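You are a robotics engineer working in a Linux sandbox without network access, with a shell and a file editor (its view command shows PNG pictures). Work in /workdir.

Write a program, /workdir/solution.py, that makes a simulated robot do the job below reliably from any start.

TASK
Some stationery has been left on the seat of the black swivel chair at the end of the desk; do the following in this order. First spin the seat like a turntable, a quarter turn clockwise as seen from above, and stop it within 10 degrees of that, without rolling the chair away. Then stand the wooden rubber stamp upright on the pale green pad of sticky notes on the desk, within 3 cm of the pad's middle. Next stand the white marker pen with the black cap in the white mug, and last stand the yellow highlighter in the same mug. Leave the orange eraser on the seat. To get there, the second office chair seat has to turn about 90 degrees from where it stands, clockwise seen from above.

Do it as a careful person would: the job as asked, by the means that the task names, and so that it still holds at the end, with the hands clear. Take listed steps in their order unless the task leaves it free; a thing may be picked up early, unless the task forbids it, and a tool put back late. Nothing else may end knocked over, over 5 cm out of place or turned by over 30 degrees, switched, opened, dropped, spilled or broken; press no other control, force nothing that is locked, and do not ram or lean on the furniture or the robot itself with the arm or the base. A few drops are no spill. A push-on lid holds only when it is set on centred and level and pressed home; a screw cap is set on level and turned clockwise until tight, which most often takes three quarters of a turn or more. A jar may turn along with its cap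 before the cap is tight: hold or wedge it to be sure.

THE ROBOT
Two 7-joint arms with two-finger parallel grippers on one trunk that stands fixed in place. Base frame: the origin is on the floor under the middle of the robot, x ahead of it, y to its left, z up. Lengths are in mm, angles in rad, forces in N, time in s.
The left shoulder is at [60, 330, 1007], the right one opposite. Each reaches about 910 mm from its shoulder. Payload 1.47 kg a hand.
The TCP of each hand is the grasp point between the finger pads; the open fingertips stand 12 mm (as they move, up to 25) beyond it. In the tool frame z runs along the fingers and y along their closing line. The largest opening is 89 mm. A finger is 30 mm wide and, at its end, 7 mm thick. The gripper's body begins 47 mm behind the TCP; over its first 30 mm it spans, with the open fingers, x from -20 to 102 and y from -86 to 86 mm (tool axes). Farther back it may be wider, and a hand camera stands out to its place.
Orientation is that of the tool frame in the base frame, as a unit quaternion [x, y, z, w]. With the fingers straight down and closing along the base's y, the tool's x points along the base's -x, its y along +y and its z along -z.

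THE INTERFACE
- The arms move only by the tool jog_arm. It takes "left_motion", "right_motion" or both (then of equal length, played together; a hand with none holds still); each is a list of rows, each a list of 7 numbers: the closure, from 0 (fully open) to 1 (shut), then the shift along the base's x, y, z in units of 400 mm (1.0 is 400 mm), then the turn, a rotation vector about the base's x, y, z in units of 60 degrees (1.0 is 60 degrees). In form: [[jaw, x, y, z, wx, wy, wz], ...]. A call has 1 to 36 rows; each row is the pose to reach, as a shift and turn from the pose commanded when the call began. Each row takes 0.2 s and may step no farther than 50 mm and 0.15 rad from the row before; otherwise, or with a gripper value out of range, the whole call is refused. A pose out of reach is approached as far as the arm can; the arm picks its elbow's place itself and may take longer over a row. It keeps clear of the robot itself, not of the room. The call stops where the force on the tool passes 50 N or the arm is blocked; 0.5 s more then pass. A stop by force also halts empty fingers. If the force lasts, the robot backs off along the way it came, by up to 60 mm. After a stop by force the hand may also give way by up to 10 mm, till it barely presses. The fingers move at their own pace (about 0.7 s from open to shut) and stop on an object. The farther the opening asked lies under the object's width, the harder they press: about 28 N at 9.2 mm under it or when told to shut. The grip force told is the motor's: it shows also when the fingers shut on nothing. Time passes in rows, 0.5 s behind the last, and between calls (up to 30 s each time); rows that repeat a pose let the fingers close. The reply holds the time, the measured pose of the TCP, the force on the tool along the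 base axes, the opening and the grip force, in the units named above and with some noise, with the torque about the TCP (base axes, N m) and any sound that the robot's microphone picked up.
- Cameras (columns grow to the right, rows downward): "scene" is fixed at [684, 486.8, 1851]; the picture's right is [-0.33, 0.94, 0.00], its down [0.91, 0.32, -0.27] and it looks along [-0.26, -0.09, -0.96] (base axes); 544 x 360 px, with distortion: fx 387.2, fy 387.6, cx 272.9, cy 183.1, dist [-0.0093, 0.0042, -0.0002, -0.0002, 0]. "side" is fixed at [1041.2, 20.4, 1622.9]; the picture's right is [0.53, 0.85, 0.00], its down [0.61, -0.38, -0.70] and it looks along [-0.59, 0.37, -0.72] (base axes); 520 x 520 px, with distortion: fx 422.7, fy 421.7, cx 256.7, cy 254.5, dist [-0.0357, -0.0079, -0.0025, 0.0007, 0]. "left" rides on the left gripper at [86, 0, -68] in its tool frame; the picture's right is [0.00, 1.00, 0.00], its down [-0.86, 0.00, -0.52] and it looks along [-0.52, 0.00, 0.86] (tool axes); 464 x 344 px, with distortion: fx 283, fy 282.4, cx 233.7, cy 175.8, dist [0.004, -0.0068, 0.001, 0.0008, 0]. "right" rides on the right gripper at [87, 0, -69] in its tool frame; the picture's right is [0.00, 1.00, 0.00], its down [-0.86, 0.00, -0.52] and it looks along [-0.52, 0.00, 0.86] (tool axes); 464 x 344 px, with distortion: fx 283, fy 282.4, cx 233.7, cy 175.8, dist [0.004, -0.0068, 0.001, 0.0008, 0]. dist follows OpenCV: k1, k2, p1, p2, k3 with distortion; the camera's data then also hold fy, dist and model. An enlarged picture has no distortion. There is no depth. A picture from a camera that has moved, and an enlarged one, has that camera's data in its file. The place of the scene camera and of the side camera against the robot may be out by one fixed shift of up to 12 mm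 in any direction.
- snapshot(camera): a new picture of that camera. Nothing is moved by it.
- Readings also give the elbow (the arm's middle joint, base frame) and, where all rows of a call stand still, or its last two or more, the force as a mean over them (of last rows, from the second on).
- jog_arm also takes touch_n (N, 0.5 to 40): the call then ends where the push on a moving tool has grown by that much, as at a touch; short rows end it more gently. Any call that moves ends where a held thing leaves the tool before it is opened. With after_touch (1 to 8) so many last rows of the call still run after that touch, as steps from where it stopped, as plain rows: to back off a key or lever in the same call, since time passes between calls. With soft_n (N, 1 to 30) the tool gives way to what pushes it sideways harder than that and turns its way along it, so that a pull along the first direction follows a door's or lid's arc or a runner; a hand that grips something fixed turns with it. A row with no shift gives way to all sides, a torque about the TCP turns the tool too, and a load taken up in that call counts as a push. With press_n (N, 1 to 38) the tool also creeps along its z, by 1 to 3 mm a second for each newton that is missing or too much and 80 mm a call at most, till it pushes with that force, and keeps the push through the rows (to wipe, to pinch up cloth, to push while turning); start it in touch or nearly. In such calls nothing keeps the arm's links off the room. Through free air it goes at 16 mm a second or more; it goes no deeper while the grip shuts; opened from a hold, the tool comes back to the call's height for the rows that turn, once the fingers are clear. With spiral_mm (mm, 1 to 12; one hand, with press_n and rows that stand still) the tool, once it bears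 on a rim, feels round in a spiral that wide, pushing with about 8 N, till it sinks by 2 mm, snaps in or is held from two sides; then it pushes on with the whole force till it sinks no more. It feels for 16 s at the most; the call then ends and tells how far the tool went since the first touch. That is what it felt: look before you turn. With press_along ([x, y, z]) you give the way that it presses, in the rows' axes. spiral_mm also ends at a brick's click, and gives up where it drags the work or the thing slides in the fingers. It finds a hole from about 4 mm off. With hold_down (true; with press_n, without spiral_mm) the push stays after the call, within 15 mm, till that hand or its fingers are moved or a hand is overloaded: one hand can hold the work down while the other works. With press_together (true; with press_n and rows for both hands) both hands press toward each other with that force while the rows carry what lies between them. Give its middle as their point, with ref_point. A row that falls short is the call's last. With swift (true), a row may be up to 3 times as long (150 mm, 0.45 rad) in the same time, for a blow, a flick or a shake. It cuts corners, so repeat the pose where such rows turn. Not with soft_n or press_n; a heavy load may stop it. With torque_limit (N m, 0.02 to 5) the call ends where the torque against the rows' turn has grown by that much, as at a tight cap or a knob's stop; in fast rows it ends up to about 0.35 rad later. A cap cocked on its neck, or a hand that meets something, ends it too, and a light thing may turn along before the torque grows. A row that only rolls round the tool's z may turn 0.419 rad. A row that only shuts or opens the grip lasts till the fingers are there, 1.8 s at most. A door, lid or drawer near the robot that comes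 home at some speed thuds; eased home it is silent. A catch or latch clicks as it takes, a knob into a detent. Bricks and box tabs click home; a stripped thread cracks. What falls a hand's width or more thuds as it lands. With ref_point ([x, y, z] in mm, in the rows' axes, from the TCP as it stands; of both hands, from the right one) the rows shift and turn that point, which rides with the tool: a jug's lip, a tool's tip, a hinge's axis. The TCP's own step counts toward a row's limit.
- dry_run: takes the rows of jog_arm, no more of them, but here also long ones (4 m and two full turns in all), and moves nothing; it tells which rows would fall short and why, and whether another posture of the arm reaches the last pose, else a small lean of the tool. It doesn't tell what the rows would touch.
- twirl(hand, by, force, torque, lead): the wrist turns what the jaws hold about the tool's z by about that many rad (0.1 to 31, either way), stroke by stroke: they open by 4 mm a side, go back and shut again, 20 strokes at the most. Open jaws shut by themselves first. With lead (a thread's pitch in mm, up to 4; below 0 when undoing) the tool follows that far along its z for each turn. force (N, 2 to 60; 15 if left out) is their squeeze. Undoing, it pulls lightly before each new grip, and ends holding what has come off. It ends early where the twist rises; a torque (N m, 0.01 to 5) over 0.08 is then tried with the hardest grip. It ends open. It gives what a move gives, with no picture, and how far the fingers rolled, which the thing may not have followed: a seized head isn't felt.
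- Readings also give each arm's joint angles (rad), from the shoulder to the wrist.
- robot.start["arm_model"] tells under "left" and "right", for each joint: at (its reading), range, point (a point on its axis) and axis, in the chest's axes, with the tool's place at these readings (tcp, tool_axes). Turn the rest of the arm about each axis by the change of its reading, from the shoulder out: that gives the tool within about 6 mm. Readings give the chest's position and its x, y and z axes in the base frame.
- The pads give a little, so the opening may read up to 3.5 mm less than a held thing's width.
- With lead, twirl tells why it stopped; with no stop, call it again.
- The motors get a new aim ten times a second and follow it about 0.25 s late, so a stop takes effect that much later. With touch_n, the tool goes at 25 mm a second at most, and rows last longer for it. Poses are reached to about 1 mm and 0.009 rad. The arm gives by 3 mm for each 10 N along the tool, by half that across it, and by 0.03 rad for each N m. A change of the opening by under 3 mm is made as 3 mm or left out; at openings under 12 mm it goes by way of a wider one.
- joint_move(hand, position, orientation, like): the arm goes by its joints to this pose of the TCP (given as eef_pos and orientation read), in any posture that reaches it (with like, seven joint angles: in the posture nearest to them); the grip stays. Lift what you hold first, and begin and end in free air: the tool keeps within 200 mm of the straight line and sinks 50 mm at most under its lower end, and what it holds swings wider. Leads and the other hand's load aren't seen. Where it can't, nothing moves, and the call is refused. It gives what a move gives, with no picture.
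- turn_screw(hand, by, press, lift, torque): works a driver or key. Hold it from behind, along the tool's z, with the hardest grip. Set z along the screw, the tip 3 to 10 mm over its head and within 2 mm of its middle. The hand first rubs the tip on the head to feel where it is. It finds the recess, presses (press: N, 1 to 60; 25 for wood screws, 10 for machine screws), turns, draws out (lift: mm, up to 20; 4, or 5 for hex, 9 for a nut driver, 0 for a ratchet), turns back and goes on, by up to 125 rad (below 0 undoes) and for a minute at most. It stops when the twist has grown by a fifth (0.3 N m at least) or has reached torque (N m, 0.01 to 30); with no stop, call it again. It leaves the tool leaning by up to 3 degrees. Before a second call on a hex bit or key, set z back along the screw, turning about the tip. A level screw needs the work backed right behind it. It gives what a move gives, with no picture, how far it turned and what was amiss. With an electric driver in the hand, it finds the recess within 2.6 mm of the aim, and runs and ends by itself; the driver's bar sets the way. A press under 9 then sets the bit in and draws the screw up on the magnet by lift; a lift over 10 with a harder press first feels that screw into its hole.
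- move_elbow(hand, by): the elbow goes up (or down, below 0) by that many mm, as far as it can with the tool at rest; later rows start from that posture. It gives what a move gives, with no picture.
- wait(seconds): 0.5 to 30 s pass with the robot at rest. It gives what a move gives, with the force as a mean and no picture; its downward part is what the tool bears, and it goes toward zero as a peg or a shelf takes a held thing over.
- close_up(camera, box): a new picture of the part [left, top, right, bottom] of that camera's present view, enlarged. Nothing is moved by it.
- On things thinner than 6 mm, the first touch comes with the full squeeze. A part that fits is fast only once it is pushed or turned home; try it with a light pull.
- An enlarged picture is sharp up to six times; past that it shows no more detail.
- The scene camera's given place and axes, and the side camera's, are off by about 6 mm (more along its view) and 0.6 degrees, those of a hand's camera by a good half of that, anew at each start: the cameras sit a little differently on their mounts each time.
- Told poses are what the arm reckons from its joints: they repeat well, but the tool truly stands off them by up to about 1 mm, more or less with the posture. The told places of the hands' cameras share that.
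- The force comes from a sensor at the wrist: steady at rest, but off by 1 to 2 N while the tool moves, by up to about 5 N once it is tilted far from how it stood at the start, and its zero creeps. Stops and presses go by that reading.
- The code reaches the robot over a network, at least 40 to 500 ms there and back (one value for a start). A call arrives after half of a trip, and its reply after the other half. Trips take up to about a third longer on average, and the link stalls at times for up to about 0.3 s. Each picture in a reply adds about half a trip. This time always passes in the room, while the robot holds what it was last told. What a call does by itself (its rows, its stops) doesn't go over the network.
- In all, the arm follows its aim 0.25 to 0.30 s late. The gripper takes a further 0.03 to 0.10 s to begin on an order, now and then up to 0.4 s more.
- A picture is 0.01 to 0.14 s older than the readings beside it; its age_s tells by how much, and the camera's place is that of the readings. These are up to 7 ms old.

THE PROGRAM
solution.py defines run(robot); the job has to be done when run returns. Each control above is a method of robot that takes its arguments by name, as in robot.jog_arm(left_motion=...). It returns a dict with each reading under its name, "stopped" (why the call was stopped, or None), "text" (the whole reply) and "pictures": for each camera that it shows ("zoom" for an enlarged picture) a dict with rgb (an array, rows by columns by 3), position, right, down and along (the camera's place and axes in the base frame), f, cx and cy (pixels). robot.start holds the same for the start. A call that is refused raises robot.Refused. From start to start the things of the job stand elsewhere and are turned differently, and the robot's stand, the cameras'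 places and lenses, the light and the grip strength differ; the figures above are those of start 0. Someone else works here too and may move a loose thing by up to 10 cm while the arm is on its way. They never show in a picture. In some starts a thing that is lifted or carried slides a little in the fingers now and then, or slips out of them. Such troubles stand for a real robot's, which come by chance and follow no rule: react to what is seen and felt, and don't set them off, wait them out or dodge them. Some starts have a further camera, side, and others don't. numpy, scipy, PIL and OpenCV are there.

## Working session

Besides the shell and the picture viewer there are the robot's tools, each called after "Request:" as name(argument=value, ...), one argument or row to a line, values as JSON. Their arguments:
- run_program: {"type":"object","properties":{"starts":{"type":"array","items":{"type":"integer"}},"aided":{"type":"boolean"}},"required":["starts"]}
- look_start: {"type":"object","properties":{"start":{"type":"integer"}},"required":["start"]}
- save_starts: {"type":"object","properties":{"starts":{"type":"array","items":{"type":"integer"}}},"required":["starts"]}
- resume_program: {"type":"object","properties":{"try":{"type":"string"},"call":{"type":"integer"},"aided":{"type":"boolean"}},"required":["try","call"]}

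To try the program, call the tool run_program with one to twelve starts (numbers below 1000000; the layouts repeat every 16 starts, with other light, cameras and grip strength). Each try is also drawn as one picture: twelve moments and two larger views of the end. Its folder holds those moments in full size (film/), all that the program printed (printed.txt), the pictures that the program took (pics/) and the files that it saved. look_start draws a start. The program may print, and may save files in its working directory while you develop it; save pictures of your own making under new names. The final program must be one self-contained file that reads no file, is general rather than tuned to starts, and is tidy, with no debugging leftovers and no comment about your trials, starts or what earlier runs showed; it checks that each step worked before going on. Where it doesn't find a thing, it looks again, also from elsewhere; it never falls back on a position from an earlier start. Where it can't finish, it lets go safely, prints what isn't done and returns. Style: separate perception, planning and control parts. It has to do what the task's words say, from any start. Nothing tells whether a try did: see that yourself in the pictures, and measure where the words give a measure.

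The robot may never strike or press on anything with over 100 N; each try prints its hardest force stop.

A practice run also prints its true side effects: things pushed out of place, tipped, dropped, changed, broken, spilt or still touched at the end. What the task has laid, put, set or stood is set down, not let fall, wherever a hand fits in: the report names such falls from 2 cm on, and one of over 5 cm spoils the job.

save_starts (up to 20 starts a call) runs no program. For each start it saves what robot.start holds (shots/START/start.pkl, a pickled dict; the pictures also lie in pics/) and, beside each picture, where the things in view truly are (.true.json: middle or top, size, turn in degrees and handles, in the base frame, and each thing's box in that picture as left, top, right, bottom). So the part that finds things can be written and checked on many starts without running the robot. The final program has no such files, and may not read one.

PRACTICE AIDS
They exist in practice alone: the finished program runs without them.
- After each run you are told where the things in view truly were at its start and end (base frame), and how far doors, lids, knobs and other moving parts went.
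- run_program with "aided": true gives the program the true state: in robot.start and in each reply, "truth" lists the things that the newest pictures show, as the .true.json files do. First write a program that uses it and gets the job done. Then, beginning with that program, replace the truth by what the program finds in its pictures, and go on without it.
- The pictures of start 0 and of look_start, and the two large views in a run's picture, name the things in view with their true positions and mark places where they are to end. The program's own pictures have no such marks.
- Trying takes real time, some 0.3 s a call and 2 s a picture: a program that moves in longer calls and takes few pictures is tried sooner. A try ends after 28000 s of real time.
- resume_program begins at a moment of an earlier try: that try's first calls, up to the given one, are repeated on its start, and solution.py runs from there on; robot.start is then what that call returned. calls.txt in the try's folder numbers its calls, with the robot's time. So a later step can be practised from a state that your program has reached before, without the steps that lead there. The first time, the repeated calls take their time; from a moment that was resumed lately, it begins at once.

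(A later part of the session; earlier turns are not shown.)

```bash
cd /workdir; cat src/b_perception.py
```

```text
# ======================================================================================
# Perception
# ======================================================================================

# Tones, from a pixel's log brightness and its log ratios of red to green and green to blue.
# An edge of a thing shows as a step of about 1 or more in its tone. ANY is a step either way.
DARK, BRIGHT, WHITE, ANY, YELLOW, WOOD, ORANGE, MINT, GREEN = range(9)
TONES = {
    DARK: lambda light, rg, gb: -3 * light,
    BRIGHT: lambda light, rg, gb: 3 * light - 3 * np.maximum(np.abs(rg) + np.abs(gb) - 0.25, 0),
    WHITE: lambda light, rg, gb: 1.7 * light - 3.5 * ramp(gb, 0.2, 0.6),
    ANY: lambda light, rg, gb: 3 * light,
    YELLOW: lambda light, rg, gb: 2.5 * ramp(gb - 1.5 * rg, 0.12, 0.5) * ramp(rg, -0.13, -0.03),
    WOOD: lambda light, rg, gb: (2.5 * ramp(rg, 0.05, 0.2) * ramp(gb, 0.08, 0.25) * ramp(rg, 0.56, 0.44)
                                 * ramp(gb - 1.5 * rg, 0.35, 0.15)),
    ORANGE: lambda light, rg, gb: 2.5 * ramp(rg, 0.3, 0.5) * ramp(gb, 0.35, 0.6),
    MINT: lambda light, rg, gb: 1.5 * light - 12 * np.clip(rg, -0.22, 0.06) * ramp(gb, 0.45, 0.3),
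    GREEN: lambda light, rg, gb: 2.5 * ramp(-rg, 0.25, 0.5) * ramp(gb, 0.1, 0.3),
}


class View:
    """A picture, freed of distortion, with its camera."""

    def __init__(self, picture):
        self.place = np.array(picture["position"], float)
        self.axes = np.array([picture["right"], picture["down"], picture["along"]], float)
        self.focal = np.array([picture["f"], picture.get("fy", picture["f"])], float)
        self.centre = np.array([picture["cx"], picture["cy"]], float)
        rgb = np.asarray(picture["rgb"], np.float32)
        self.size = np.array(rgb.shape[1::-1])
        if picture.get("dist") is not None and np.any(picture["dist"]):
            K = np.array([[self.focal[0], 0, self.centre[0]], [0, self.focal[1], self.centre[1]], [0, 0, 1]])
            maps = cv2.initUndistortRectifyMap(K, np.array(picture["dist"], float), None, K, rgb.shape[1::-1], cv2.CV_32FC1)
            rgb = cv2.remap(rgb, *maps, cv2.INTER_LINEAR, borderMode=cv2.BORDER_REPLICATE)
        red, green, blue = np.log(cv2.GaussianBlur(rgb, (0, 0), 0.8) + 6).transpose(2, 0, 1)
        self.colour = (np.log(rgb.mean(2) + 6), red - green, green - blue)
        self._tones = {}

    def project(self, points):
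        local = (np.asarray(points, float) - self.place) @ self.axes.T
        return local[..., :2] / np.maximum(local[..., 2:], 1.0) * self.focal + self.centre

    def shows(self, points, border=0):
        pixels = self.project(points)
        return np.all((pixels >= border) & (pixels <= self.size - 1 - border), -1)

    def pixel_size(self, point):
        return float(np.linalg.norm(point - self.place) / self.focal[0])

    def sample(self, tone, pixels, blur):
        """The tone at rows of pixels, blurred by so many pixels."""
        key = tone, round(blur, 1)
        if key not in self._tones:
            self._tones[key] = cv2.GaussianBlur(TONES[tone](*self.colour).astype(np.float32), (0, 0), key[1])
        return cv2.remap(self._tones[key], np.ascontiguousarray(pixels, np.float32), None, cv2.INTER_LINEAR,
                         borderMode=cv2.BORDER_REPLICATE)


class Outline:
    """Short pieces of a thing's edges, in its own frame, each with the tone on its inner side.

    A piece runs along a step through a point, at a radius from it. It shows when just one of its
    two faces is turned to the camera.
    """

    def __init__(self):
        self.pieces = []

    def _add(self, tone, point, step, out, faces, radius=0.0, depth=99.0):
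        self.pieces.append(np.concatenate([point, step, out, *faces, [radius, depth, tone]]))
        return self

    def line(self, tone, a, b, out, faces, count, weight=1.0):
        a, b = np.array(a, float), np.array(b, float)
        for share in (np.arange(count) + 0.5) / count:
            self._add(tone, a + share * (b - a), weight * (b - a) / count, out, faces)
        return self

    def block(self, tone, low, high, spacing, corner=0.0, weight=1.0, within=Pose(np.zeros(3))):
        """The silhouette of a box whose edges stop short of its rounded corners."""
        bounds, axes = np.array([low, high], float), within.R.T
        for along, first, second in itertools.product(range(3), (0, 1), (0, 1)):
            i, j = (along + 1) % 3, (along + 2) % 3
            ends = bounds + [[corner], [-corner]]
            ends[:, i], ends[:, j] = bounds[first, i], bounds[second, j]
            length = ends[1, along] - ends[0, along]
            if length > spacing / 3:
                faces = (2 * first - 1) * axes[i], (2 * second - 1) * axes[j]
                self.line(tone, *within.apply(ends), sum(faces), faces, int(np.ceil(length / spacing)), weight)
        return self

    def rod(self, tone, low, high, radius, count):
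        """The two sides of a round part along z."""
        for share, side in itertools.product((np.arange(count) + 0.5) / count, (-1, 1)):
            self._add(tone, (low + share * (high - low)) * UP, (high - low) / count * UP, side * ASKEW, (UP, -UP), radius)
        return self

    def ring(self, tone, z, radius, count, out, faces, depth=99.0):
        """A circle about z. Its outward direction and its faces are given as (radial, z) pairs."""
        for angle in np.arange(count) * 2 * np.pi / count:
            radial = heading(angle)
            self._add(tone, radius * radial + z * UP, np.cross(UP, radial) * 2 * np.pi * radius / count,
                      out[0] * radial + out[1] * UP, [r * radial + h * UP for r, h in faces], depth=depth)
        return self

    def ball(self, tone, centre, radius):
        for direction, side in itertools.product(itertools.product((1, 0, -1), repeat=3), (-1, 1)):
            if direction > (0, 0, 0):
                step = unit(direction)
                self._add(tone, centre, step * radius / 3, side * ASKEW, (step, -step), radius)
        return self

    def match(self, view, p, R, width, hidden=None):
        """How well the view bears the outline out at each pose, from -1 to 1.

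        Tones are compared at the given width on either side of the edges.
        """
        pieces = np.array(self.pieces, np.float32)
        point, step, out, first, second = (pieces[:, k:k + 3] for k in range(0, 15, 3))
        radius, depth, tones = pieces[:, 15:].T
        pixel = view.pixel_size(p.mean(0))
        width = max(width, 1.2 * pixel)
        eye = np.einsum("pji,pj->pi", R, view.place - p).astype(np.float32)
        rays = point - eye[:, None]
        normal = np.cross(step, rays)
        span = np.sqrt(np.einsum("pmi,pmi->pm", normal, normal)) + 1e-6
        normal *= (np.sign(np.einsum("pmi,mi->pm", normal, out)) / span)[..., None]
        weight = span * ((np.einsum("pmi,mi->pm", rays, first) < 0) ^ (np.einsum("pmi,mi->pm", rays, second) < 0))
        to_camera = (view.axes @ R).transpose(0, 2, 1).astype(np.float32)
        rays, normal = rays @ to_camera, normal @ to_camera
        sides = []
        for offset in (radius - np.minimum(width, depth), radius + np.float32(width)):
            local = rays + offset[:, None] * normal
            sides.append(local[..., :2] / np.maximum(local[..., 2:], 1) * view.focal.astype(np.float32)
                         + view.centre.astype(np.float32))
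        contrast = np.zeros_like(span)
        for tone in np.unique(tones).astype(int):
            inner, outer = (view.sample(tone, side[:, tones == tone], 0.5 * width / pixel) for side in sides)
            contrast[:, tones == tone] = np.abs(inner - outer) if tone == ANY else inner - outer
        across, down = sides[1][..., 0], sides[1][..., 1]
        contrast *= (across > 0) & (down > 0) & (across < view.size[0] - 1) & (down < view.size[1] - 1)
        if hidden:
            contrast *= ~hidden(view, point @ R.transpose(0, 2, 1) + p[:, None])
        return (weight * contrast / np.sqrt(1 + contrast ** 2)).sum(1) / (weight.sum(1) + 1e-6)


ASKEW = unit([0.83, 0.51, 0.23])  # parallel to none of the outlines' steps
SILHOUETTE_TOP, SILHOUETTE_FOOT = ((1, 1), ((1, 0), (0, 1))), ((1, -1), ((1, 0), (0, -1)))
FROM_ABOVE, FROM_OUTSIDE = ((0, 1), (0, 0)), ((1, 0), (0, 0))


def chair_outline():
    shape = Outline().block(DARK, [-SEAT_HALF_WIDTH, SEAT_FRONT, SEAT_OUTLINE_Z - 1],
                            [SEAT_HALF_WIDTH, SEAT_REAR, SEAT_OUTLINE_Z], 70, corner=45)
    for side in (-1, 1):
        left, right = sorted([side * ARMREST_IN, side * ARMREST_OUT])
        shape.block(DARK, [left + 3, ARMREST_FRONT, ARMREST_UNDER], [right - 3, ARMREST_REAR, ARMREST_TOP - 3], 45, corner=12)
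        left, right = sorted([side * POST_IN, side * POST_OUT])
        shape.block(DARK, [left, -POST_HALF_WIDTH, 440], [right, POST_HALF_WIDTH, 610], 40, corner=30, weight=4)
    shape.block(DARK, [-SPINE_HALF_WIDTH, SPINE_FRONT, 420], [SPINE_HALF_WIDTH, SPINE_REAR, 580], 40, corner=30, weight=4)
    corner = np.array([BACK_HALF_WIDTH, BACK_HALF_THICKNESS, 0])
    return shape.block(DARK, -corner, corner + BACK_HEIGHT * UP, 110, corner=45, weight=0.5, within=backrest_pose())


def desk_outline():
    """The corner nearest the chair; the top stretches from there along x and against y."""
    return (Outline().line(BRIGHT, [10, 0, 0], [520, 0, 0], NORTH, (UP, 0 * UP), 14)
            .line(BRIGHT, [0, -10, 0], [0, -360, 0], -EAST, (UP, 0 * UP), 10))


def pad_outline():
    return Outline().block(MINT, [-PAD_SIDE / 2, -PAD_SIDE / 2, DESK_TOP - PAD_TOP + 4], [PAD_SIDE / 2, PAD_SIDE / 2, 0], 16, corner=2)


def mug_outline():
    height, lip = MUG_RIM - DESK_TOP, (MUG_RADIUS - MUG_BORE) / 2
    return (Outline().ring(BRIGHT, height, MUG_RADIUS, 24, *SILHOUETTE_TOP, depth=lip)
            .ring(BRIGHT, height, MUG_BORE, 24, (-1, 0), FROM_ABOVE, depth=lip)
            .rod(ANY, 6, height, MUG_RADIUS, 5).ring(ANY, 2, MUG_RADIUS - 1, 16, *SILHOUETTE_FOOT))


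def bin_outline():
    return (Outline().ring(GREEN, 0, BIN_RADIUS, 24, (1, 0), FROM_ABOVE, depth=10)
            .ring(GREEN, 0, BIN_RADIUS - 22, 24, (-1, 0), FROM_ABOVE, depth=10))


def thing_outline(name, on_seat):
    length, radius, shape = LENGTH[name], RADIUS[name], Outline()
    if name == STAMP:
        shape.block(WOOD, STAMP_BLOCK * [-0.5, -0.5, 0.1], STAMP_BLOCK * [0.5, 0.5, 1], 13, corner=2)
        return shape.rod(WOOD, STAMP_BLOCK[2] + 4, STAMP_KNOB_Z - radius, 8, 2).ball(WOOD, STAMP_KNOB_Z * UP, radius)
    if name == ERASER:
        return (shape.block(ORANGE, [-5, -radius, 0], [1, radius, 40], 12)
                .block(WHITE, [-5, -radius, 40], [1, radius, length], 12, weight=0.5))
    if name == HIGHLIGHTER:
        return (shape.rod(YELLOW, 8, length - 3, radius, 9).ring(YELLOW, 8, radius, 8, (0, -1), FROM_OUTSIDE)
                .ring(YELLOW, length, radius - 1, 8, *SILHOUETTE_TOP)
                .rod(WHITE, 1, 8, radius - 0.5, 1).ring(WHITE, 0, radius - 1, 8, *SILHOUETTE_FOOT))
    low, high = MARKER_BODY
    if on_seat:
        return (shape.rod(WHITE, low, high, radius, 7).ring(WHITE, low, radius, 8, (0, -1), FROM_OUTSIDE)
                .ring(WHITE, high, radius, 8, (0, 1), FROM_OUTSIDE))
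    return (shape.rod(BRIGHT, low, high, radius - 0.5, 7).ring(BRIGHT, low, radius, 8, (0, -1), FROM_OUTSIDE)
            .ring(BRIGHT, high, radius, 8, (0, 1), FROM_OUTSIDE)
            .rod(DARK, high + 2, length - 2, radius + 0.5, 5).ring(DARK, length, radius, 8, *SILHOUETTE_TOP))


@dataclass
class Search:
    """Poses around a guess: shifted along, and turned about, the axes of a hub, within six limits.

    Steps are as fine as a width in mm; turns count by the lever.
    """
    guess: Pose
    hub: Pose
    limits: tuple
    lever: float

    def poses(self, moves):
        turns = Rotation.from_rotvec(moves[:, 3:] @ self.hub.R.T / self.lever).as_matrix()
        return self.hub.p + moves[:, :3] @ self.hub.R.T + turns @ (self.guess.p - self.hub.p), turns @ self.guess.R

    def run(self, rate, coarse, fine, keep=5):
        """The best (score, pose) pairs under rate(places, axes, width), best first."""
        reach = np.array(self.limits, float) * np.repeat([1, self.lever], 3)
        grid = np.stack(np.meshgrid(*[np.linspace(-r, r, 1 + 2 * int(np.ceil(r / coarse))) for r in reach]), -1).reshape(-1, 6)
        scores = np.concatenate([rate(*self.poses(part), coarse) for part in np.array_split(grid, 1 + len(grid) // 2000)])
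        rng, found = np.random.default_rng(0), []
        for _ in range(min(keep, len(grid))):
            best = grid[scores.argmax()]
            scores[np.abs(grid - best).max(1) < 2.5 * coarse] = -2
            for spread in np.geomspace(0.8 * coarse, 0.15 * fine, 7):
                moves = np.clip(best + spread * rng.normal(size=(120, 6)) * (reach > 0), -reach, reach)
                best = moves[np.argsort(-rate(*self.poses(moves), max(fine, spread)))[:8]].mean(0)
            p, R = self.poses(best[None])
            found.append((float(rate(p, R, fine)[0]), Pose(p[0], R[0])))
        return sorted(found, key=lambda pair: -pair[0])


def fit(views, outline, search, coarse, fine, keep=5, hidden=None, doubt=lambda p, R: 0):
    """Poses of the outline that the views bear out together, less the doubt in them: (score, pose) pairs."""
    def rate(p, R, width):
        return np.mean([outline.match(view, p, R, width, hidden) for view in views], 0) - doubt(p, R)

    return search.run(rate, coarse, fine, keep)


def surest(fits, least):
    """The pose of the best fit, if its score is convincing."""
    score, pose = max(fits, key=lambda pair: pair[0])
    return pose if score >= least else None


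@dataclass
class Area:
    """A level rectangle: its middle and axes, and how far it reaches along x and y."""
    pose: Pose
    reach: tuple

    def search(self, guess, spin, lever):
        return Search(guess, self.pose, (*self.reach, 0, 0, 0, spin), lever)

    def holds(self, points, slack=0.0):
        return np.all(np.abs(self.pose.inverse().apply(points)[..., :2]) <= np.add(self.reach, slack), -1)


def around(place, reach):
    return Area(Pose(np.array(place, float)), (reach, reach))


def seat_area(chair):
    return Area(chair @ Pose(np.array([0, (SEAT_FRONT + SEAT_REAR) / 2, SEAT_TOP])),
                (SEAT_HALF_WIDTH - 15, (SEAT_REAR - SEAT_FRONT) / 2 - 15))


def desk_area(desk):
    return Area(desk @ Pose(np.array([DESK_END / 2, -DESK_END / 2, 0])), (DESK_END / 2, DESK_END / 2))


# What the arms can work on lies in front of the robot: a chair to its left, a desk's corner about its middle.
CHAIR_RANGE = Area(Pose(np.array([560.0, 350.0, 0.0])), (250, 350))
DESK_RANGE = Area(Pose(np.array([300.0, 0.0, DESK_TOP])), (170, 280))


def find_chair(views, near=None):
    if near is None:
        return surest(fit(views, chair_outline(), CHAIR_RANGE.search(CHAIR_RANGE.pose, np.pi, 300), 26, 5, keep=8), 0.3)
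    return surest(fit(views, chair_outline(), around(near.p, 50).search(near, 30 * DEG, 300), 16, 4, keep=3), 0.3)


def find_desk(views):
    return surest(fit(views, desk_outline(), DESK_RANGE.search(DESK_RANGE.pose, 0.2, 300), 14, 6), 0.4)


def find_bin(views, desk):
    area = around(at_height(desk.apply([DESK_END, -DESK_END / 2, 0]), BIN_RIM), 330)
    pose = surest(fit(views, bin_outline(), area.search(area.pose, 0, 100), 12, 6), 0.15)
    return pose and pose.p


def find_place(views, name, area, expected=None):
    """The middle of the pad's top (for the stamp) or of the mug's floor. Where expected, less of it need show."""
    def doubt(p, R):
        return 0 if expected is None else -0.15 * ramp(np.linalg.norm((p - expected)[:, :2], axis=1), 26, 16)

    if name == STAMP:
        search = area.search(Pose(at_height(area.pose.p, PAD_TOP)), np.pi / 4, 40)
        pose = surest(fit(views, pad_outline(), search, 9, 2.5, doubt=doubt), 0.6)
        return pose and pose.p
    search = area.search(Pose(at_height(area.pose.p, DESK_TOP)), 0, 40)
    pose = surest(fit(views, mug_outline(), search, 4, 1.5, keep=10, doubt=doubt), 0.46)
    return pose and at_height(pose.p, MUG_FLOOR)


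def resting(name, place, lying):
    """The pose of a thing whose middle is over the place, which is on its support."""
    if not lying:
        return Pose(place)
    height = {STAMP: 15.0, ERASER: 9.0}.get(name, RADIUS[name])
    return Pose(place + height * UP - EAST * LENGTH[name] / 2, frame(EAST, NORTH if name == STAMP else UP))


def cap_forward(view, marker):
    """The marker's pose, turned about its white body if the cap's faint streak lies at the other end."""
    def streak(pose):
        across = unit(np.cross(pose.R[:, 2], view.place - pose.p))
        strip = pose.apply(np.linspace(MARKER_BODY[1] + 10, LENGTH[MARKER] - 7, 16)[:, None, None] * UP)
        light = view.sample(ANY, view.project(strip + np.linspace(-15, 15, 31)[:, None] * across), 0.6)
        return np.abs(np.median(np.gradient(cv2.GaussianBlur(light, (0, 0), 1.0), axis=1), 0)).mean()

    return max(marker, marker.turned(UP, np.pi, marker.apply(np.mean(MARKER_BODY) * UP)), key=streak)


CONVINCING = {STAMP: 0.42, MARKER: 0.58, HIGHLIGHTER: 0.45, ERASER: 0.48}


def find_resting(views, name, area):
    """The thing, if it lies on the area or, for the stamp, stands there."""
    support, fits = area.pose.p[2], []
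    for lying in (True, False)[:1 + (name == STAMP)]:
        search = area.search(resting(name, area.pose.p, lying), np.pi if lying else np.pi / 2, LENGTH[name] / 3)
        fits += fit(views, thing_outline(name, support == SEAT_TOP), search, 8, 2, keep=6)
    pose = surest(fits, CONVINCING[name])
    if pose and name == MARKER and support == SEAT_TOP:
        pose = cap_forward(views[-1], pose)
    return pose and Thing(name, pose, support)


def find_held(views, load, tool):
    """The load in the tool's frame, which may have slid and swung between the fingers."""
    guess, grip = tool @ load.pose, load.pose.inverse().p

    def by_fingers(view, points):
        local = tool.inverse().apply(points)
        return (np.abs(local[..., 0]) < 17) & (local[..., 2] < 27) & (abs(tool.inverse().apply(view.place)[1]) > 50)

    def doubt(p, R):
        return 0.0002 * np.sum((p + R @ grip - tool.p) ** 2, 1) + 0.1 * np.sum((R[:, :, 2] - guess.R[:, 2]) ** 2, 1)

    search = Search(guess, tool, (20, 4, 14, 0, 35 * DEG, 0), 0.8 * LENGTH[load.name])
    pose = surest(fit(views, thing_outline(load.name, False), search, 5, 1.5, 4, by_fingers, doubt), 0.2)
    return pose and Thing(load.name, tool.inverse() @ pose)


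def find_in_mug(views, name, mug):
    """A pen that stands on the mug's floor, either way up, and leans within its rim."""
    length, play = LENGTH[name], MUG_BORE - RADIUS[name] + 6

    def by_wall(view, points):
        depth = np.maximum(MUG_RIM - points[..., 2:], 0)
        crossing = points + (view.place - points) * depth / (view.place[2] - points[..., 2:])
        return (depth[..., 0] > 0) & (np.linalg.norm((crossing - mug)[..., :2], axis=-1) > MUG_BORE - 3)

    def doubt(p, R):
        levels = [p + R[:, :, 2] * (z - p[:, 2:]) / R[:, 2:, 2] for z in (MUG_FLOOR, MUG_RIM)]
        return ramp(np.linalg.norm((np.array(levels) - mug)[..., :2], axis=-1).max(0), play, play + 20)

    fits = []
    for guess in (Pose(mug), Pose(mug + length * UP, turn(EAST, np.pi))):
        search = Search(guess, Pose(mug), (play, play, 0, 32 * DEG, 32 * DEG, 0), 70)
        fits += fit(views, thing_outline(name, False), search, 8, 2, 4, by_wall, doubt)
    pose = surest(fits, 0.2)
    return pose and Thing(name, pose, MUG_FLOOR)


def find_bare_patches(view, area):
    """Poses of strips on the desk, a pen long, where nothing shows: no thing and no edge."""
    steps = [np.arange(-reach, reach, 20.0) for reach in area.reach]
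    patches = [area.pose @ Pose(np.array([x, y, 0]), R) for R in [turn(UP, angle * DEG) for angle in range(0, 180, 30)]
               for x, y in itertools.product(*steps)]
    strip = np.array([[x, y, 0] for x in np.linspace(-80, 80, 33) for y in np.linspace(-40, 40, 17)])
    points = np.array([patch.apply(strip) for patch in patches])
    pixels = view.project(points)
    rough = sum(np.abs(view.sample(tone, pixels, 1.0) - view.sample(tone, pixels, 4.0)) for tone in (ANY, YELLOW)).max(1)
    level = np.abs(view.sample(ANY, pixels, 4.0).mean(1) - np.median(view.sample(ANY, pixels, 4.0)))
    inside = area.holds(points).all(1) & view.shows(points).all(1)
    return list(itertools.compress(patches, inside & (rough < 0.25) & (level < 1.0)))
```

```bash
cd /workdir; cat src/c_planning.py
```

```text
# ======================================================================================
# Planning
# ======================================================================================

CAMERA_IN_TOOL = Pose(np.array([86.0, 0.0, -68.0]), turn(NORTH, -31 * DEG))


def fingertip(opening):
    """How far the fingertips stand beyond the TCP; their linkage draws them back as they open."""
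    return np.sqrt(55.0 ** 2 - (opening / 2 - 9) ** 2) - 29.8


def finger_balls(opening):
    half, tip = opening / 2, fingertip(opening)
    one = [[x, half + 3.5, tip - z, 4] for x in (-12, -4, 4, 12) for z in (4, 18, 34)]
    one += [[0, half + 8, tip - z, 8] for z in (15, 28, 42)]
    return np.array(one + [[x, -y, z, r] for x, y, z, r in one], float)


def hand_balls(opening):
    half, tip = opening / 2, fingertip(opening)
    side = [[0, half + 17, tip - 55, 14], [0, half + 33, tip - 73, 16], [0, 32, -68, 25],
            [0, 22, -100, 34], [0, 17, -130, 39], [0, 42, -165, 15]]
    middle = [[0, 0, -68, 25], [0, 0, -165, 43], [0, 0, -205, 46], [0, 0, -245, 48], [-42, 0, -92, 20],
              [-42, 0, -110, 20], [92, 0, -83, 24], [66, 0, -107, 11], [50, 0, -117, 11]]
    return np.array(middle + side + [[x, -y, z, r] for x, y, z, r in side], float)


def tool_balls(opening, load=None):
    return np.concatenate([finger_balls(opening), hand_balls(opening)] + ([load.balls()] if load else []))


class Kinematics:
    """Forward and inverse kinematics of one arm, for many postures at a time."""

    def __init__(self, start, side):
        model = start["arm_model"][side]
        chest = Pose(np.array(start["chest position"], float), np.array(start["chest axes"], float).T)
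        self.reference = np.array(model["at"])
        self.limits = np.array(model["range"])
        self.points = chest.apply(model["point"])
        self.axes = unit(np.array(model["axis"]) @ chest.R.T)
        self.tool = chest @ Pose(np.array(model["tcp"]),
                                 Rotation.from_matrix(np.array(model["tool_axes"]).T).as_matrix())
        self.shoulder = self.points[0]
        self.skews = np.array([np.cross(np.eye(3), axis) for axis in self.axes])

    def forward(self, q):
        """TCP places, tool axes, joint points and joint axes."""
        change = np.atleast_2d(q) - self.reference
        count = len(change)
        R, shift = np.tile(np.eye(3), (count, 1, 1)), np.zeros((count, 3))
        points, axes = np.empty((count, 7, 3)), np.empty((count, 7, 3))
        for j, skew in enumerate(self.skews):
            points[:, j], axes[:, j] = R @ self.points[j] + shift, R @ self.axes[j]
            angle = change[:, j, None, None]
            R = R @ (np.eye(3) + np.sin(angle) * skew + (1 - np.cos(angle)) * (skew @ skew))
            shift = points[:, j] - R @ self.points[j]
        return R @ self.tool.p + shift, R @ self.tool.R, points, axes

    def pose(self, q):
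        p, R, _, _ = self.forward(q)
        return Pose(p[0], R[0])

    def solve(self, p, R, q, steps, ease=0):
        """Damped least squares from q; the first `ease` steps also untwist the arm."""
        q = np.array(q, float)
        for step in range(steps + 1):
            p_now, R_now, points, axes = self.forward(q)
            D = R @ R_now.transpose(0, 2, 1)
            sine = np.stack([D[:, 2, 1] - D[:, 1, 2], D[:, 0, 2] - D[:, 2, 0], D[:, 1, 0] - D[:, 0, 1]], 1) / 2
            angle = np.arctan2(np.linalg.norm(sine, axis=1), (np.trace(D, axis1=1, axis2=2) - 1) / 2)
            error = np.concatenate([(p - p_now) / 300, unit(sine) * angle[:, None]], 1)
            if step == steps:
                return q, np.abs(error).max(1) < 3e-3
            Jt = np.concatenate([np.cross(axes, p_now[:, None] - points) / 300, axes], 2)
            J = Jt.transpose(0, 2, 1)
            drift = -q * [0, 0, 0.06, 0, 0.06, 0, 0.03] * (step < ease)
            rest = error[..., None] - J @ drift[..., None]
            move = drift + (Jt @ np.linalg.solve(J @ Jt + 1e-3 * np.eye(6), rest))[..., 0]
            move *= np.minimum(1, 0.5 / (np.abs(move).max(1, keepdims=True) + 1e-9))
            q = np.clip(q + move, self.limits[:, 0] + 0.12, self.limits[:, 1] - 0.12)

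    def postures(self, poses):
        """Several postures for each pose: (index of the pose, joint angles) of those that reach it."""
        p, R = np.array([pose.p for pose in poses]), np.array([pose.R for pose in poses])
        offset = p - 150 * R[:, :, 2] - self.shoulder
        swing = np.arctan2(offset[:, 1], offset[:, 0]) * self.axes[0, 2]
        seeds = []
        for twist, roll in itertools.product((0.0, -0.9, 0.9), (-1.6, 1.6)):
            seed = np.tile([0, 0.4, twist, 1.7, 0, 1.0, roll], (len(poses), 1))
            seed[:, 0] = swing - 0.6 * twist
            seeds.append(seed)
        index = np.tile(np.arange(len(poses)), len(seeds))
        q, reached = self.solve(p[index], R[index], np.concatenate(seeds), steps=30, ease=8)
        return index[reached], q[reached]

    def strain(self, q):
        """Cost of awkward postures: near a joint's end, at full stretch, twisted, elbow low."""
        q = np.atleast_2d(q)
        points = self.forward(q)[2]
        spare = np.minimum(q - self.limits[:, 0], self.limits[:, 1] - q)
        stretch = np.linalg.norm(points[:, 4] - self.shoulder, axis=1)
        return (6 * (np.maximum(0, 0.5 - spare) ** 2).sum(1) + (np.maximum(0, stretch - 615) / 25) ** 2
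                + 0.12 * (q[:, 2] ** 2 + q[:, 4] ** 2) + np.maximum(0, self.shoulder[2] - points[:, 3, 2]) / 80)

    def balls(self, q, tool):
        """Centres (postures, balls, 3) and radii of the given tool balls and then the arm's links."""
        p, R, points, axes = self.forward(q)
        elbow, wrist = points[:, 3], points[:, 4]
        forearm = axes[:, 4] * np.sum((elbow - wrist) * axes[:, 4], 1, keepdims=True)
        links = [(wrist + share * forearm, radius) for share, radius in
                 ((0, 70), (0.18, 76), (0.38, 70), (0.58, 58), (0.78, 60), (0.97, 66))]
        links += [(elbow, 80), ((self.shoulder + 2 * points[:, 2]) / 3, 76)]
        centres = np.concatenate([tool[:, :3] @ R.transpose(0, 2, 1) + p[:, None],
                                  np.stack([centre for centre, _ in links], 1)], 1)
        return centres, np.concatenate([tool[:, 3], [radius for _, radius in links]])


class Obstacles:
    """Boxes (pose, half sizes), upright tubes (x, y, inner r, outer r, z0, z1) and balls."""

    def __init__(self, boxes=(), tubes=(), balls=()):
        self.boxes, self.tubes, self.balls = list(boxes), list(tubes), list(balls)

    def __add__(self, other):
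        return Obstacles(self.boxes + other.boxes, self.tubes + other.tubes, self.balls + other.balls)

    def distance(self, points):
        best = np.full(points.shape[:-1], 1e4)
        for pose, half in self.boxes:
            best = np.minimum(best, self._signed(np.abs((points - pose.p) @ pose.R) - half))
        for x, y, inner, outer, low, high in self.tubes:
            r = np.hypot(points[..., 0] - x, points[..., 1] - y)
            beyond = np.stack([np.maximum(inner - r if inner else -r - outer, r - outer),
                               np.maximum(low - points[..., 2], points[..., 2] - high)], -1)
            best = np.minimum(best, self._signed(beyond))
        for group in self.balls:
            if len(group):
                gap, nearest = cKDTree(group[:, :3]).query(points)
                best = np.minimum(best, gap - group[nearest, 3])
        return best

    @staticmethod
    def _signed(beyond):
        return np.linalg.norm(np.maximum(beyond, 0), axis=-1) + np.minimum(beyond.max(-1), 0)


def box(low, high, within=None):
    low, high = np.array(low, float), np.array(high, float)
    pose = Pose((low + high) / 2)
    return (within @ pose if within else pose), np.abs(high - low) / 2


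def chair_obstacles(chair, sunk=0.0):
    boxes = [box([-SEAT_HALF_WIDTH, SEAT_FRONT, 0], [SEAT_HALF_WIDTH, SEAT_REAR, SEAT_TOP - sunk], chair),
             box([-SPINE_HALF_WIDTH - 7, SPINE_FRONT - 13, 380], [SPINE_HALF_WIDTH + 7, SPINE_REAR + 50, 600], chair),
             box([-BACK_HALF_WIDTH - 12, -BACK_HALF_THICKNESS - BACK_BULGE - 4, -15],
                 [BACK_HALF_WIDTH + 12, BACK_HALF_THICKNESS + 25, BACK_HEIGHT + 15], chair @ backrest_pose())]
    for side in (-1, 1):
        boxes += [box([side * ARMREST_IN, ARMREST_FRONT, ARMREST_UNDER], [side * ARMREST_OUT, ARMREST_REAR, ARMREST_TOP], chair),
                  box([side * (POST_IN - 5), -POST_HALF_WIDTH - 5, 380], [side * (POST_OUT + 5), POST_HALF_WIDTH + 5, ARMREST_UNDER], chair)]
    return Obstacles(boxes)


def desk_obstacles(desk, sunk=0.0):
    """The desk. Beyond its near end, where the job is done, things of unknown height may stand."""
    return Obstacles([box([0, -2000, -DESK_TOP], [2000, 0, -sunk], desk), box([0, -2000, 0], [2000, -DESK_END - 250, 280], desk),
                      box([DESK_END + 200, -2000, 0], [2000, 0, 280], desk)])


def mug_obstacles(mug):
    return Obstacles(tubes=[(mug[0], mug[1], MUG_BORE, MUG_RADIUS, DESK_TOP, MUG_RIM),
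                            (mug[0], mug[1], MUG_RADIUS, MUG_HANDLE_REACH, DESK_TOP, MUG_RIM - 12)])


def room_obstacles(room, without=(), sunk=0.0):
    """All that stands in the room but the named things. The seat and the desk top count as so much lower."""
    if room.chair is None or room.desk is None:
        return Obstacles([box([200, -2000, 0], [2000, 2000, BACK_HEAD[2] + 50])])
    obstacles = chair_obstacles(room.chair, sunk) + desk_obstacles(room.desk, sunk)
    if room.mug is not None:
        obstacles += mug_obstacles(room.mug)
    if room.bin is not None:
        obstacles += Obstacles(tubes=[(room.bin[0], room.bin[1], 0, BIN_RADIUS + 8, DESK_TOP, BIN_RIM + 15)])
    return obstacles + Obstacles(balls=[thing.balls() for name, thing in room.things.items() if name not in without])


def trunk_obstacles(shoulders):
    """The robot's mounting plate, pedestal and mast, and the posts that the arms stand on."""
    plate = shoulders[0][2] - 267
    return Obstacles([box([-110, -460, plate - 60], [176, 460, plate])],
                     [(0, 0, 0, 110, 0, plate), (-60, 0, 0, 40, plate, 2000)]
                     + [(x, y, 0, 68, plate, z + 60) for x, y, z in shoulders])


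@dataclass
class Approach:
    """A straight way in: from the hover pose, where the arm has the posture q, to the goal."""
    goal: Pose
    hover: Pose
    q: np.ndarray
    cost: float
    choice: object = None

    def short_of_goal(self, distance):
        return self.goal.shifted(distance * unit(self.hover.p - self.goal.p))


def tightness(gap):
    return (np.maximum(0, 14 - gap) / 5) ** 2


def shunning(ways, failures):
    """The ways, cheapest first, with those put back that resemble a tool pose which failed."""
    for way, pose in itertools.product(ways, failures):
        way.cost += 4 * np.exp(-(way.goal.distance_to(pose) / 20) ** 2 - (way.goal.angle_to(pose) / 0.5) ** 2)
    return sorted(ways, key=lambda way: way.cost)


class Planner:
    """Finds clear postures and paths for one arm among given obstacles."""
    OWN_LINKS = 3  # the balls nearest the shoulder, which may lie beside the arm's own post

    def __init__(self, kinematics, trunk):
        self.kin, self.trunk = kinematics, trunk

    def clearance(self, q, tool, obstacles):
        centres, radii = self.kin.balls(q, tool)
        own = (self.trunk.distance(centres) - radii)[:, :-self.OWN_LINKS]
        return np.minimum((obstacles.distance(centres) - radii).min(1), own.min(1))

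    def follow(self, q, lines, tool, obstacles_at):
        """Track lines of poses (one per posture) as jog_arm would.

        Gives, per posture and step: joint angles, clearance (negative where out of reach) and strain.
        """
        track, gaps, strains = [], [], []
        for step in range(len(lines[0])):
            p, R = np.array([line[step].p for line in lines]), np.array([line[step].R for line in lines])
            q, reached = self.kin.solve(p, R, q, steps=5)
            track.append(q)
            gaps.append(np.where(reached, self.clearance(q, tool, obstacles_at(step)), -1e3))
            strains.append(self.kin.strain(q))
        return np.stack(track, 1), np.stack(gaps, 1), np.stack(strains, 1)

    def approaches(self, candidates, tool, obstacles):
        """Of the candidates (goal, shift to its hover pose, cost, choice), the clear ones, cheapest first."""
        if not candidates:
            return []
        goals, backs, costs, choices = zip(*candidates)
        index, q = self.kin.postures(goals)
        clear = self.clearance(q, tool, obstacles) > 2 if len(q) else []
        index, q = index[clear], q[clear]
        if not len(q):
            return []
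        lines = [[goals[i].shifted(share * backs[i]) for share in (0, 0.15, 0.4, 0.7, 1)] for i in index]
        track, gaps, strains = self.follow(q, lines, tool, lambda step: obstacles)
        cost = strains.max(1) + tightness(gaps.min(1)) + np.array(costs)[index]
        return [Approach(lines[k][0], lines[k][-1], track[k, -1], cost[k], choices[index[k]])
                for k in np.argsort(cost) if gaps[k].min() > 2]

    def path(self, start, goal, tool, obstacles, margin=30.0):
        """Joint-space waypoints from start to goal, or None. Two random trees grow till they meet."""
        ends = np.array([start, goal])
        end_gaps, end_places = self.clearance(ends, tool, obstacles), self.kin.forward(ends)[0]

        def advance(a, b):
            """The share of each line from a to b that keeps the margin, which narrows toward tight ends."""
            shares = np.linspace(0, 1, int(joint_distance(a, b).max() / 30) + 2)
            done = np.zeros(len(a))
            going = np.arange(len(a))
            for first in range(1, len(shares), 8):
                part = shares[first:first + 8]
                q = (a[going, None] + part[:, None] * (b - a)[going, None]).reshape(-1, 7)
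                away = np.linalg.norm(self.kin.forward(q)[0][:, None] - end_places, axis=2)
                needed = np.minimum(margin, (end_gaps - 3 + 0.1 * away).min(1))
                count = np.cumprod((self.clearance(q, tool, obstacles) >= needed).reshape(len(going), -1), 1).sum(1)
                done[going] = shares[first - 1 + count]
                going = going[count == len(part)]
                if not len(going):
                    break
            return done

        if advance(ends[:1], ends[1:])[0] == 1:
            return [goal]
        rng, trees = np.random.default_rng(0), [Tree(start), Tree(goal)]
        for attempt in range(24):
            growing, other = trees[attempt % 2], trees[1 - attempt % 2]
            aims = growing.nodes[rng.integers(len(growing.nodes), size=40)]
            aims = aims + rng.uniform(0, 0.5, (40, 1)) * (other.nodes[0] - aims) + rng.normal(size=(40, 7)) * rng.uniform(0.1, 0.5, (40, 1))
            aims = np.clip(aims, self.kin.limits[:, 0] + 0.15, self.kin.limits[:, 1] - 0.15)
            fresh, _ = growing.extend(aims, advance)
            if len(fresh):
                met, source = other.extend(growing.nodes[fresh], advance, whole=True)
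                if len(met):
                    chains = [(growing.chain(fresh[k]) + other.chain(m)[::-1])[::1 - 2 * (attempt % 2)] for m, k in zip(met, source)]
                    return straightened(np.array(min(chains, key=lambda c: joint_distance(np.array(c[1:]), np.array(c[:-1])).sum())), advance)
        return None


def joint_distance(a, b):
    """About how far the arm's parts move between two postures."""
    return np.linalg.norm((a - b) * [750, 750, 550, 500, 300, 300, 150], axis=-1)


class Tree:
    """Postures, each joined to its parent by a clear line."""

    def __init__(self, root):
        self.nodes, self.parents = root[None], [None]

    def extend(self, aims, advance, whole=False):
        """Grow toward the aims. Gives the new nodes (with whole, those that arrived) and their aims' numbers."""
        parents = joint_distance(aims[:, None], self.nodes).argmin(1)
        origins = self.nodes[parents]
        shares = advance(origins, aims)
        grown = np.flatnonzero(shares > 0.15)
        numbers = len(self.nodes) + np.arange(len(grown))
        self.nodes = np.concatenate([self.nodes, (origins + shares[:, None] * (aims - origins))[grown]])
        self.parents += list(parents[grown])
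        wanted = shares[grown] >= whole
        return numbers[wanted], grown[wanted]

    def chain(self, number):
        """The postures from the root to a node."""
        return [] if number is None else self.chain(self.parents[number]) + [self.nodes[number]]


def straightened(chain, advance):
    """The waypoints after the first, without those that a clear line can skip."""
    waypoints = []
    while len(chain) > 1:
        clear = advance(np.repeat(chain[:1], len(chain) - 1, 0), chain[1:]) == 1
        chain = chain[1 + np.flatnonzero(clear).max(initial=0):]
        waypoints.append(chain[0])
    return waypoints


def plan_turns(planner, chair, angle, surroundings):
    """Grips on an armrest to swivel the seat, best first. Each one's choice is how much of the angle it makes."""
    tilts = [(along, 0) for along in (-35, -25, -12, 0, 12, 25, 35)] + [(0, -15), (0, 15)]
    candidates = []
    for side, y, (along, across), facing in itertools.product((-1, 1), (-100, -50, 0, 55, 80), tilts, (-1, 1)):
        place = np.array([side * (ARMREST_IN + ARMREST_OUT) / 2, y, ARMREST_TOP - 11])
        grip = chair @ Pose(place, turn(NORTH, across * DEG) @ turn(EAST, along * DEG) @ frame(-UP, facing * NORTH))
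        candidates.append((grip, -110 * grip.R[:, 2], abs(along) / 40 + abs(across) / 6 + 0.5 * (y > 70), None))
    tool = tool_balls(FULL_OPENING)
    ways = planner.approaches(candidates, tool, chair_obstacles(chair) + surroundings)
    if not ways:
        return []
    angles = np.linspace(0, angle, int(abs(angle) / (9 * DEG)) + 2)

    def sweep(poses):
        lines = [[pose.turned(UP, a, chair.p) for a in angles] for pose in poses]
        return planner.follow(np.array([way.q for way in ways]), lines, tool,
                              lambda k: chair_obstacles(chair.turned(UP, angles[k], chair.p)) + surroundings)

    _, hover_gaps, _ = sweep([way.hover for way in ways])
    _, gaps, strains = sweep([way.goal for way in ways])
    can_leave = np.cumprod((gaps > 7) & (strains < 3), axis=1) * (hover_gaps > 9)
    for way, steps, strain in zip(ways, can_leave, strains):
        last = np.flatnonzero(steps).max(initial=0)
        way.choice = angles[last]
        way.cost += strain[:last + 1].max() + (last < len(angles) - 1) * (8 - 4 * angles[last] / angle)
    return sorted((way for way in ways if way.choice), key=lambda way: way.cost)


# A grasp's slant is the angle between the fingers and the thing's way down once it stands:
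# 0 is from straight above, 90 from the side with the camera on top, -90 with the camera below.
SLANTS_STANDING = (0, 20, 35, 50, -20, -35, -50)
SLANTS_LYING = (80, 90, 70, 60, 100, -70, -55, -45)
GRIP_FROM_TOP = {STAMP: RADIUS[STAMP], MARKER: 18.0, HIGHLIGHTER: 12.0}
GRASP_OPENING = {STAMP: 60.0, MARKER: 42.0, HIGHLIGHTER: 42.0}
RELEASE_OPENING = {STAMP: 50.0, MARKER: 32.0, HIGHLIGHTER: 30.0}
TIP_GAP = 1.5
SUNK = 12.0  # the planner's allowance for fingers and loads that come down to a support on purpose


def lowest_finger(R, opening):
    """Height of the fingers' lowest point over the TCP."""
    balls = finger_balls(opening)
    return float((balls[:, :3] @ R[2] - balls[:, 3]).min())


@dataclass
class Grasp:
    """How to take a thing: by which end, at what slant, and how the fingers' closing line lies."""
    by_foot: bool
    slant: float
    closing: float
    roll: float = 0.0

    def pose(self, thing):
        up = -thing.axis if self.by_foot else thing.axis
        point = thing.middle + up * (LENGTH[thing.name] / 2 - GRIP_FROM_TOP[thing.name])
        if thing.upright:
            up, y = UP, heading(self.closing)
        else:
            y = turn(up, self.roll) @ unit(np.cross(up, UP)) * np.sign(self.slant)
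            up, y = turn(UP, self.closing) @ up, turn(UP, self.closing) @ y
        across, slant = np.cross(up, y), self.slant * DEG
        R = np.column_stack([np.sin(slant) * up + np.cos(slant) * across, y, np.sin(slant) * across - np.cos(slant) * up])
        if thing.upright:
            return Pose(point - 5 * R[:, 2], R)
        lowest = min(lowest_finger(R, 2 * RADIUS[thing.name]), lowest_finger(R, GRASP_OPENING[thing.name]))
        depth = (thing.support + TIP_GAP - lowest - point[2]) / -R[2, 2]
        return Pose(point - depth * R[:, 2], R)

    def load(self, thing):
        """The thing in the tool frame once the fingers have centred it."""
        settled = thing.pose if thing.upright else thing.pose.turned(UP, self.closing, self.pose(thing).p)
        return Thing(thing.name, self.pose(thing).inverse() @ settled)


def plan_grasps(planner, room, name, slant=None):
    """Ways to take the thing, at any slant or the given one; their choices are Grasps."""
    thing = room.things[name]
    if thing.upright:
        grasps = [Grasp(False, each, closing * DEG) for each in SLANTS_STANDING for closing in range(0, 360, 20)]
        costs = [abs(grasp.slant - 20) / 50 for grasp in grasps]
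    else:
        leans = ((0, 0), (12, 0), (-12, 0), (0, 18), (0, -18), (12, 18), (-12, 18), (12, -18), (-12, -18))
        grasps = [Grasp(by_foot, each, yaw * DEG, roll * DEG) for by_foot in (False, True)[:1 + (name != STAMP)]
                  for each in SLANTS_LYING for roll, yaw in leans]
        costs = [abs(abs(grasp.slant) - 85) / 15 + 2 * (grasp.slant < 0) + 0.2 * grasp.by_foot
                 + 12 * abs(grasp.roll) + 8 * abs(grasp.closing) for grasp in grasps]
    candidates = []
    for grasp, cost in zip(grasps, costs):
        if slant in (None, grasp.slant):
            goal = grasp.pose(thing)
            candidates.append((goal, 120 * unit(UP - goal.R[:, 2]), cost, grasp))
    return planner.approaches(candidates, tool_balls(GRASP_OPENING[name]), room_obstacles(room, {name}, SUNK))


def standing_frame(load):
    """In the tool frame: origin at the end that goes down, z up along the thing, x away from the hand."""
    up, foot = load.axis, load.pose.p
    if load.name != STAMP and np.linalg.norm(foot) < np.linalg.norm(foot + up * LENGTH[load.name]):
        up, foot = -up, foot + up * LENGTH[load.name]
    return Pose(foot, frame(up, np.cross(up, NORTH) * (1 if up[0] >= -0.05 else -1)))


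def lying_frame(load):
    """In the tool frame: origin under the pen's middle, z up toward the hand, x along the pen."""
    axes = frame(np.cross(load.axis, np.cross(load.axis, UP)), load.axis)
    return Pose(load.middle - RADIUS[load.name] * axes[:, 2], axes)


def plan_standing(planner, room, load):
    """Ways to stand the stamp on the pad, or a pen in the mug, leaning away from the hand and past the other pen."""
    in_mug = {name: thing.balls() for name, thing in room.things.items() if thing.support == MUG_FLOOR}
    if load.name == STAMP:
        middle, lean, rise, offsets, in_mug = room.pad, 0.0, 120.0, [np.zeros(3)], {}
    else:
        middle, lean, rise, offsets = room.mug, 10 * DEG, 150.0, [2 * EAST]
        offsets += [18 * heading(angle * DEG) for angle in (100, 140, 180, 220, 260) if in_mug]
    tool, from_foot = tool_balls(RELEASE_OPENING[load.name], load), standing_frame(load).inverse()
    other_pen, candidates = Obstacles(balls=in_mug.values()), []
    for swing, offset in itertools.product((0, -15, 15, -30, 30, -50, 50, -75, 75), offsets):
        facing = turn(UP, azimuth(middle - planner.kin.shoulder) + swing * DEG)
        goal = Pose(middle + facing @ offset, facing @ turn(NORTH, lean)) @ from_foot
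        back = rise * UP - 0.6 * facing @ offset
        swept = goal.apply(tool[:, :3]) + np.linspace(0, 1, 5)[:, None, None] * back
        crowding = tightness((other_pen.distance(swept) - tool[:, 3]).min())
        candidates.append((goal, back, (swing / 45) ** 2 + crowding, len(candidates)))
    return planner.approaches(candidates, tool, room_obstacles(room, in_mug, SUNK))


def plan_laying(planner, room, load, patches, shoulders):
    """Ways to leave the load on one of the desk's bare patches, best where both arms reach it."""
    def cost(patch):
        reach = max(np.linalg.norm((patch.p - shoulder)[:2]) for shoulder in shoulders)
        crowding = sum(max(0, 170 - np.linalg.norm((patch.p - place)[:2])) for place in (room.pad, room.mug))
        return max(0, reach - 560) / 25 + crowding / 40

    from_base = (standing_frame if load.name == STAMP else lying_frame)(load).inverse()
    candidates = [(patch.turned(UP, about, patch.p) @ from_base, 120 * UP, cost(patch), None)
                  for patch in sorted(patches, key=cost)[:60] for about in (0, np.pi)]
    return planner.approaches(candidates, tool_balls(GRASP_OPENING[load.name], load), room_obstacles(room, (), SUNK))


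def plan_move(planners, room, name, failures):
    """(planner, slant, direct): who takes the thing and how, and whether that hand can also stand it in its place."""
    best, best_cost = None, np.inf
    for planner in planners:
        slants = set()
        for way in shunning(plan_grasps(planner, room, name), failures):
            if way.cost < best_cost and way.choice.slant not in slants:
                slants.add(way.choice.slant)
                standing = plan_standing(planner, room, way.choice.load(room.things[name]))
                cost = way.cost + (standing[0].cost if standing else 100)
                if cost < best_cost:
                    best, best_cost = (planner, way.choice.slant, bool(standing)), cost
    return best


def plan_views(planner, target, bearing, slope, distance, tool, obstacles):
    """Postures whose hand camera looks at the target along about that bearing and downward slope."""
    poses, costs = [], []
    for swing, tip, scale, roll in itertools.product((0, -25, 25, -55, 55), (0, -16, 16), (1, 1.3, 0.82), (0, 180)):
        level = heading(bearing + swing * DEG)
        along, sideways = np.cos(slope + tip * DEG) * level - np.sin(slope + tip * DEG) * UP, np.cross(level, UP)
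        R = turn(along, roll * DEG) @ np.column_stack([np.cross(sideways, along), sideways, along])
        poses.append(Pose(target - scale * distance * along, R @ turn(NORTH, -2 * DEG)) @ CAMERA_IN_TOOL.inverse())
        sight = obstacles.distance(target - np.linspace(100, scale * distance, 12)[:, None] * along).min()
        costs.append((swing / 30) ** 2 + (tip / 16) ** 2 + 15 * (scale - 1) ** 2 + 5 * ramp(sight, 40, 0))
    index, q = planner.kin.postures(poses)
    if not len(q):
        return []
    gap = planner.clearance(q, tool, obstacles)
    cost = np.array(costs)[index] + planner.kin.strain(q) + np.maximum(0, 70 - gap) / 20
    return [Approach(poses[index[k]], poses[index[k]], q[k], cost[k]) for k in np.argsort(cost) if gap[k] > 35]


def plan_parking(planner, tool, obstacles):
    """High up on the arm's own side."""
    shoulder = planner.kin.shoulder
    candidates = [(Pose(shoulder + [x, np.sign(shoulder[1]) * y, 240], frame(-UP, heading(angle * DEG))), np.zeros(3), cost, None)
                  for x, y, cost in ((270, 230, 0), (340, 80, 2)) for angle in range(0, 360, 60)]
    return planner.approaches(candidates, tool, obstacles)
```

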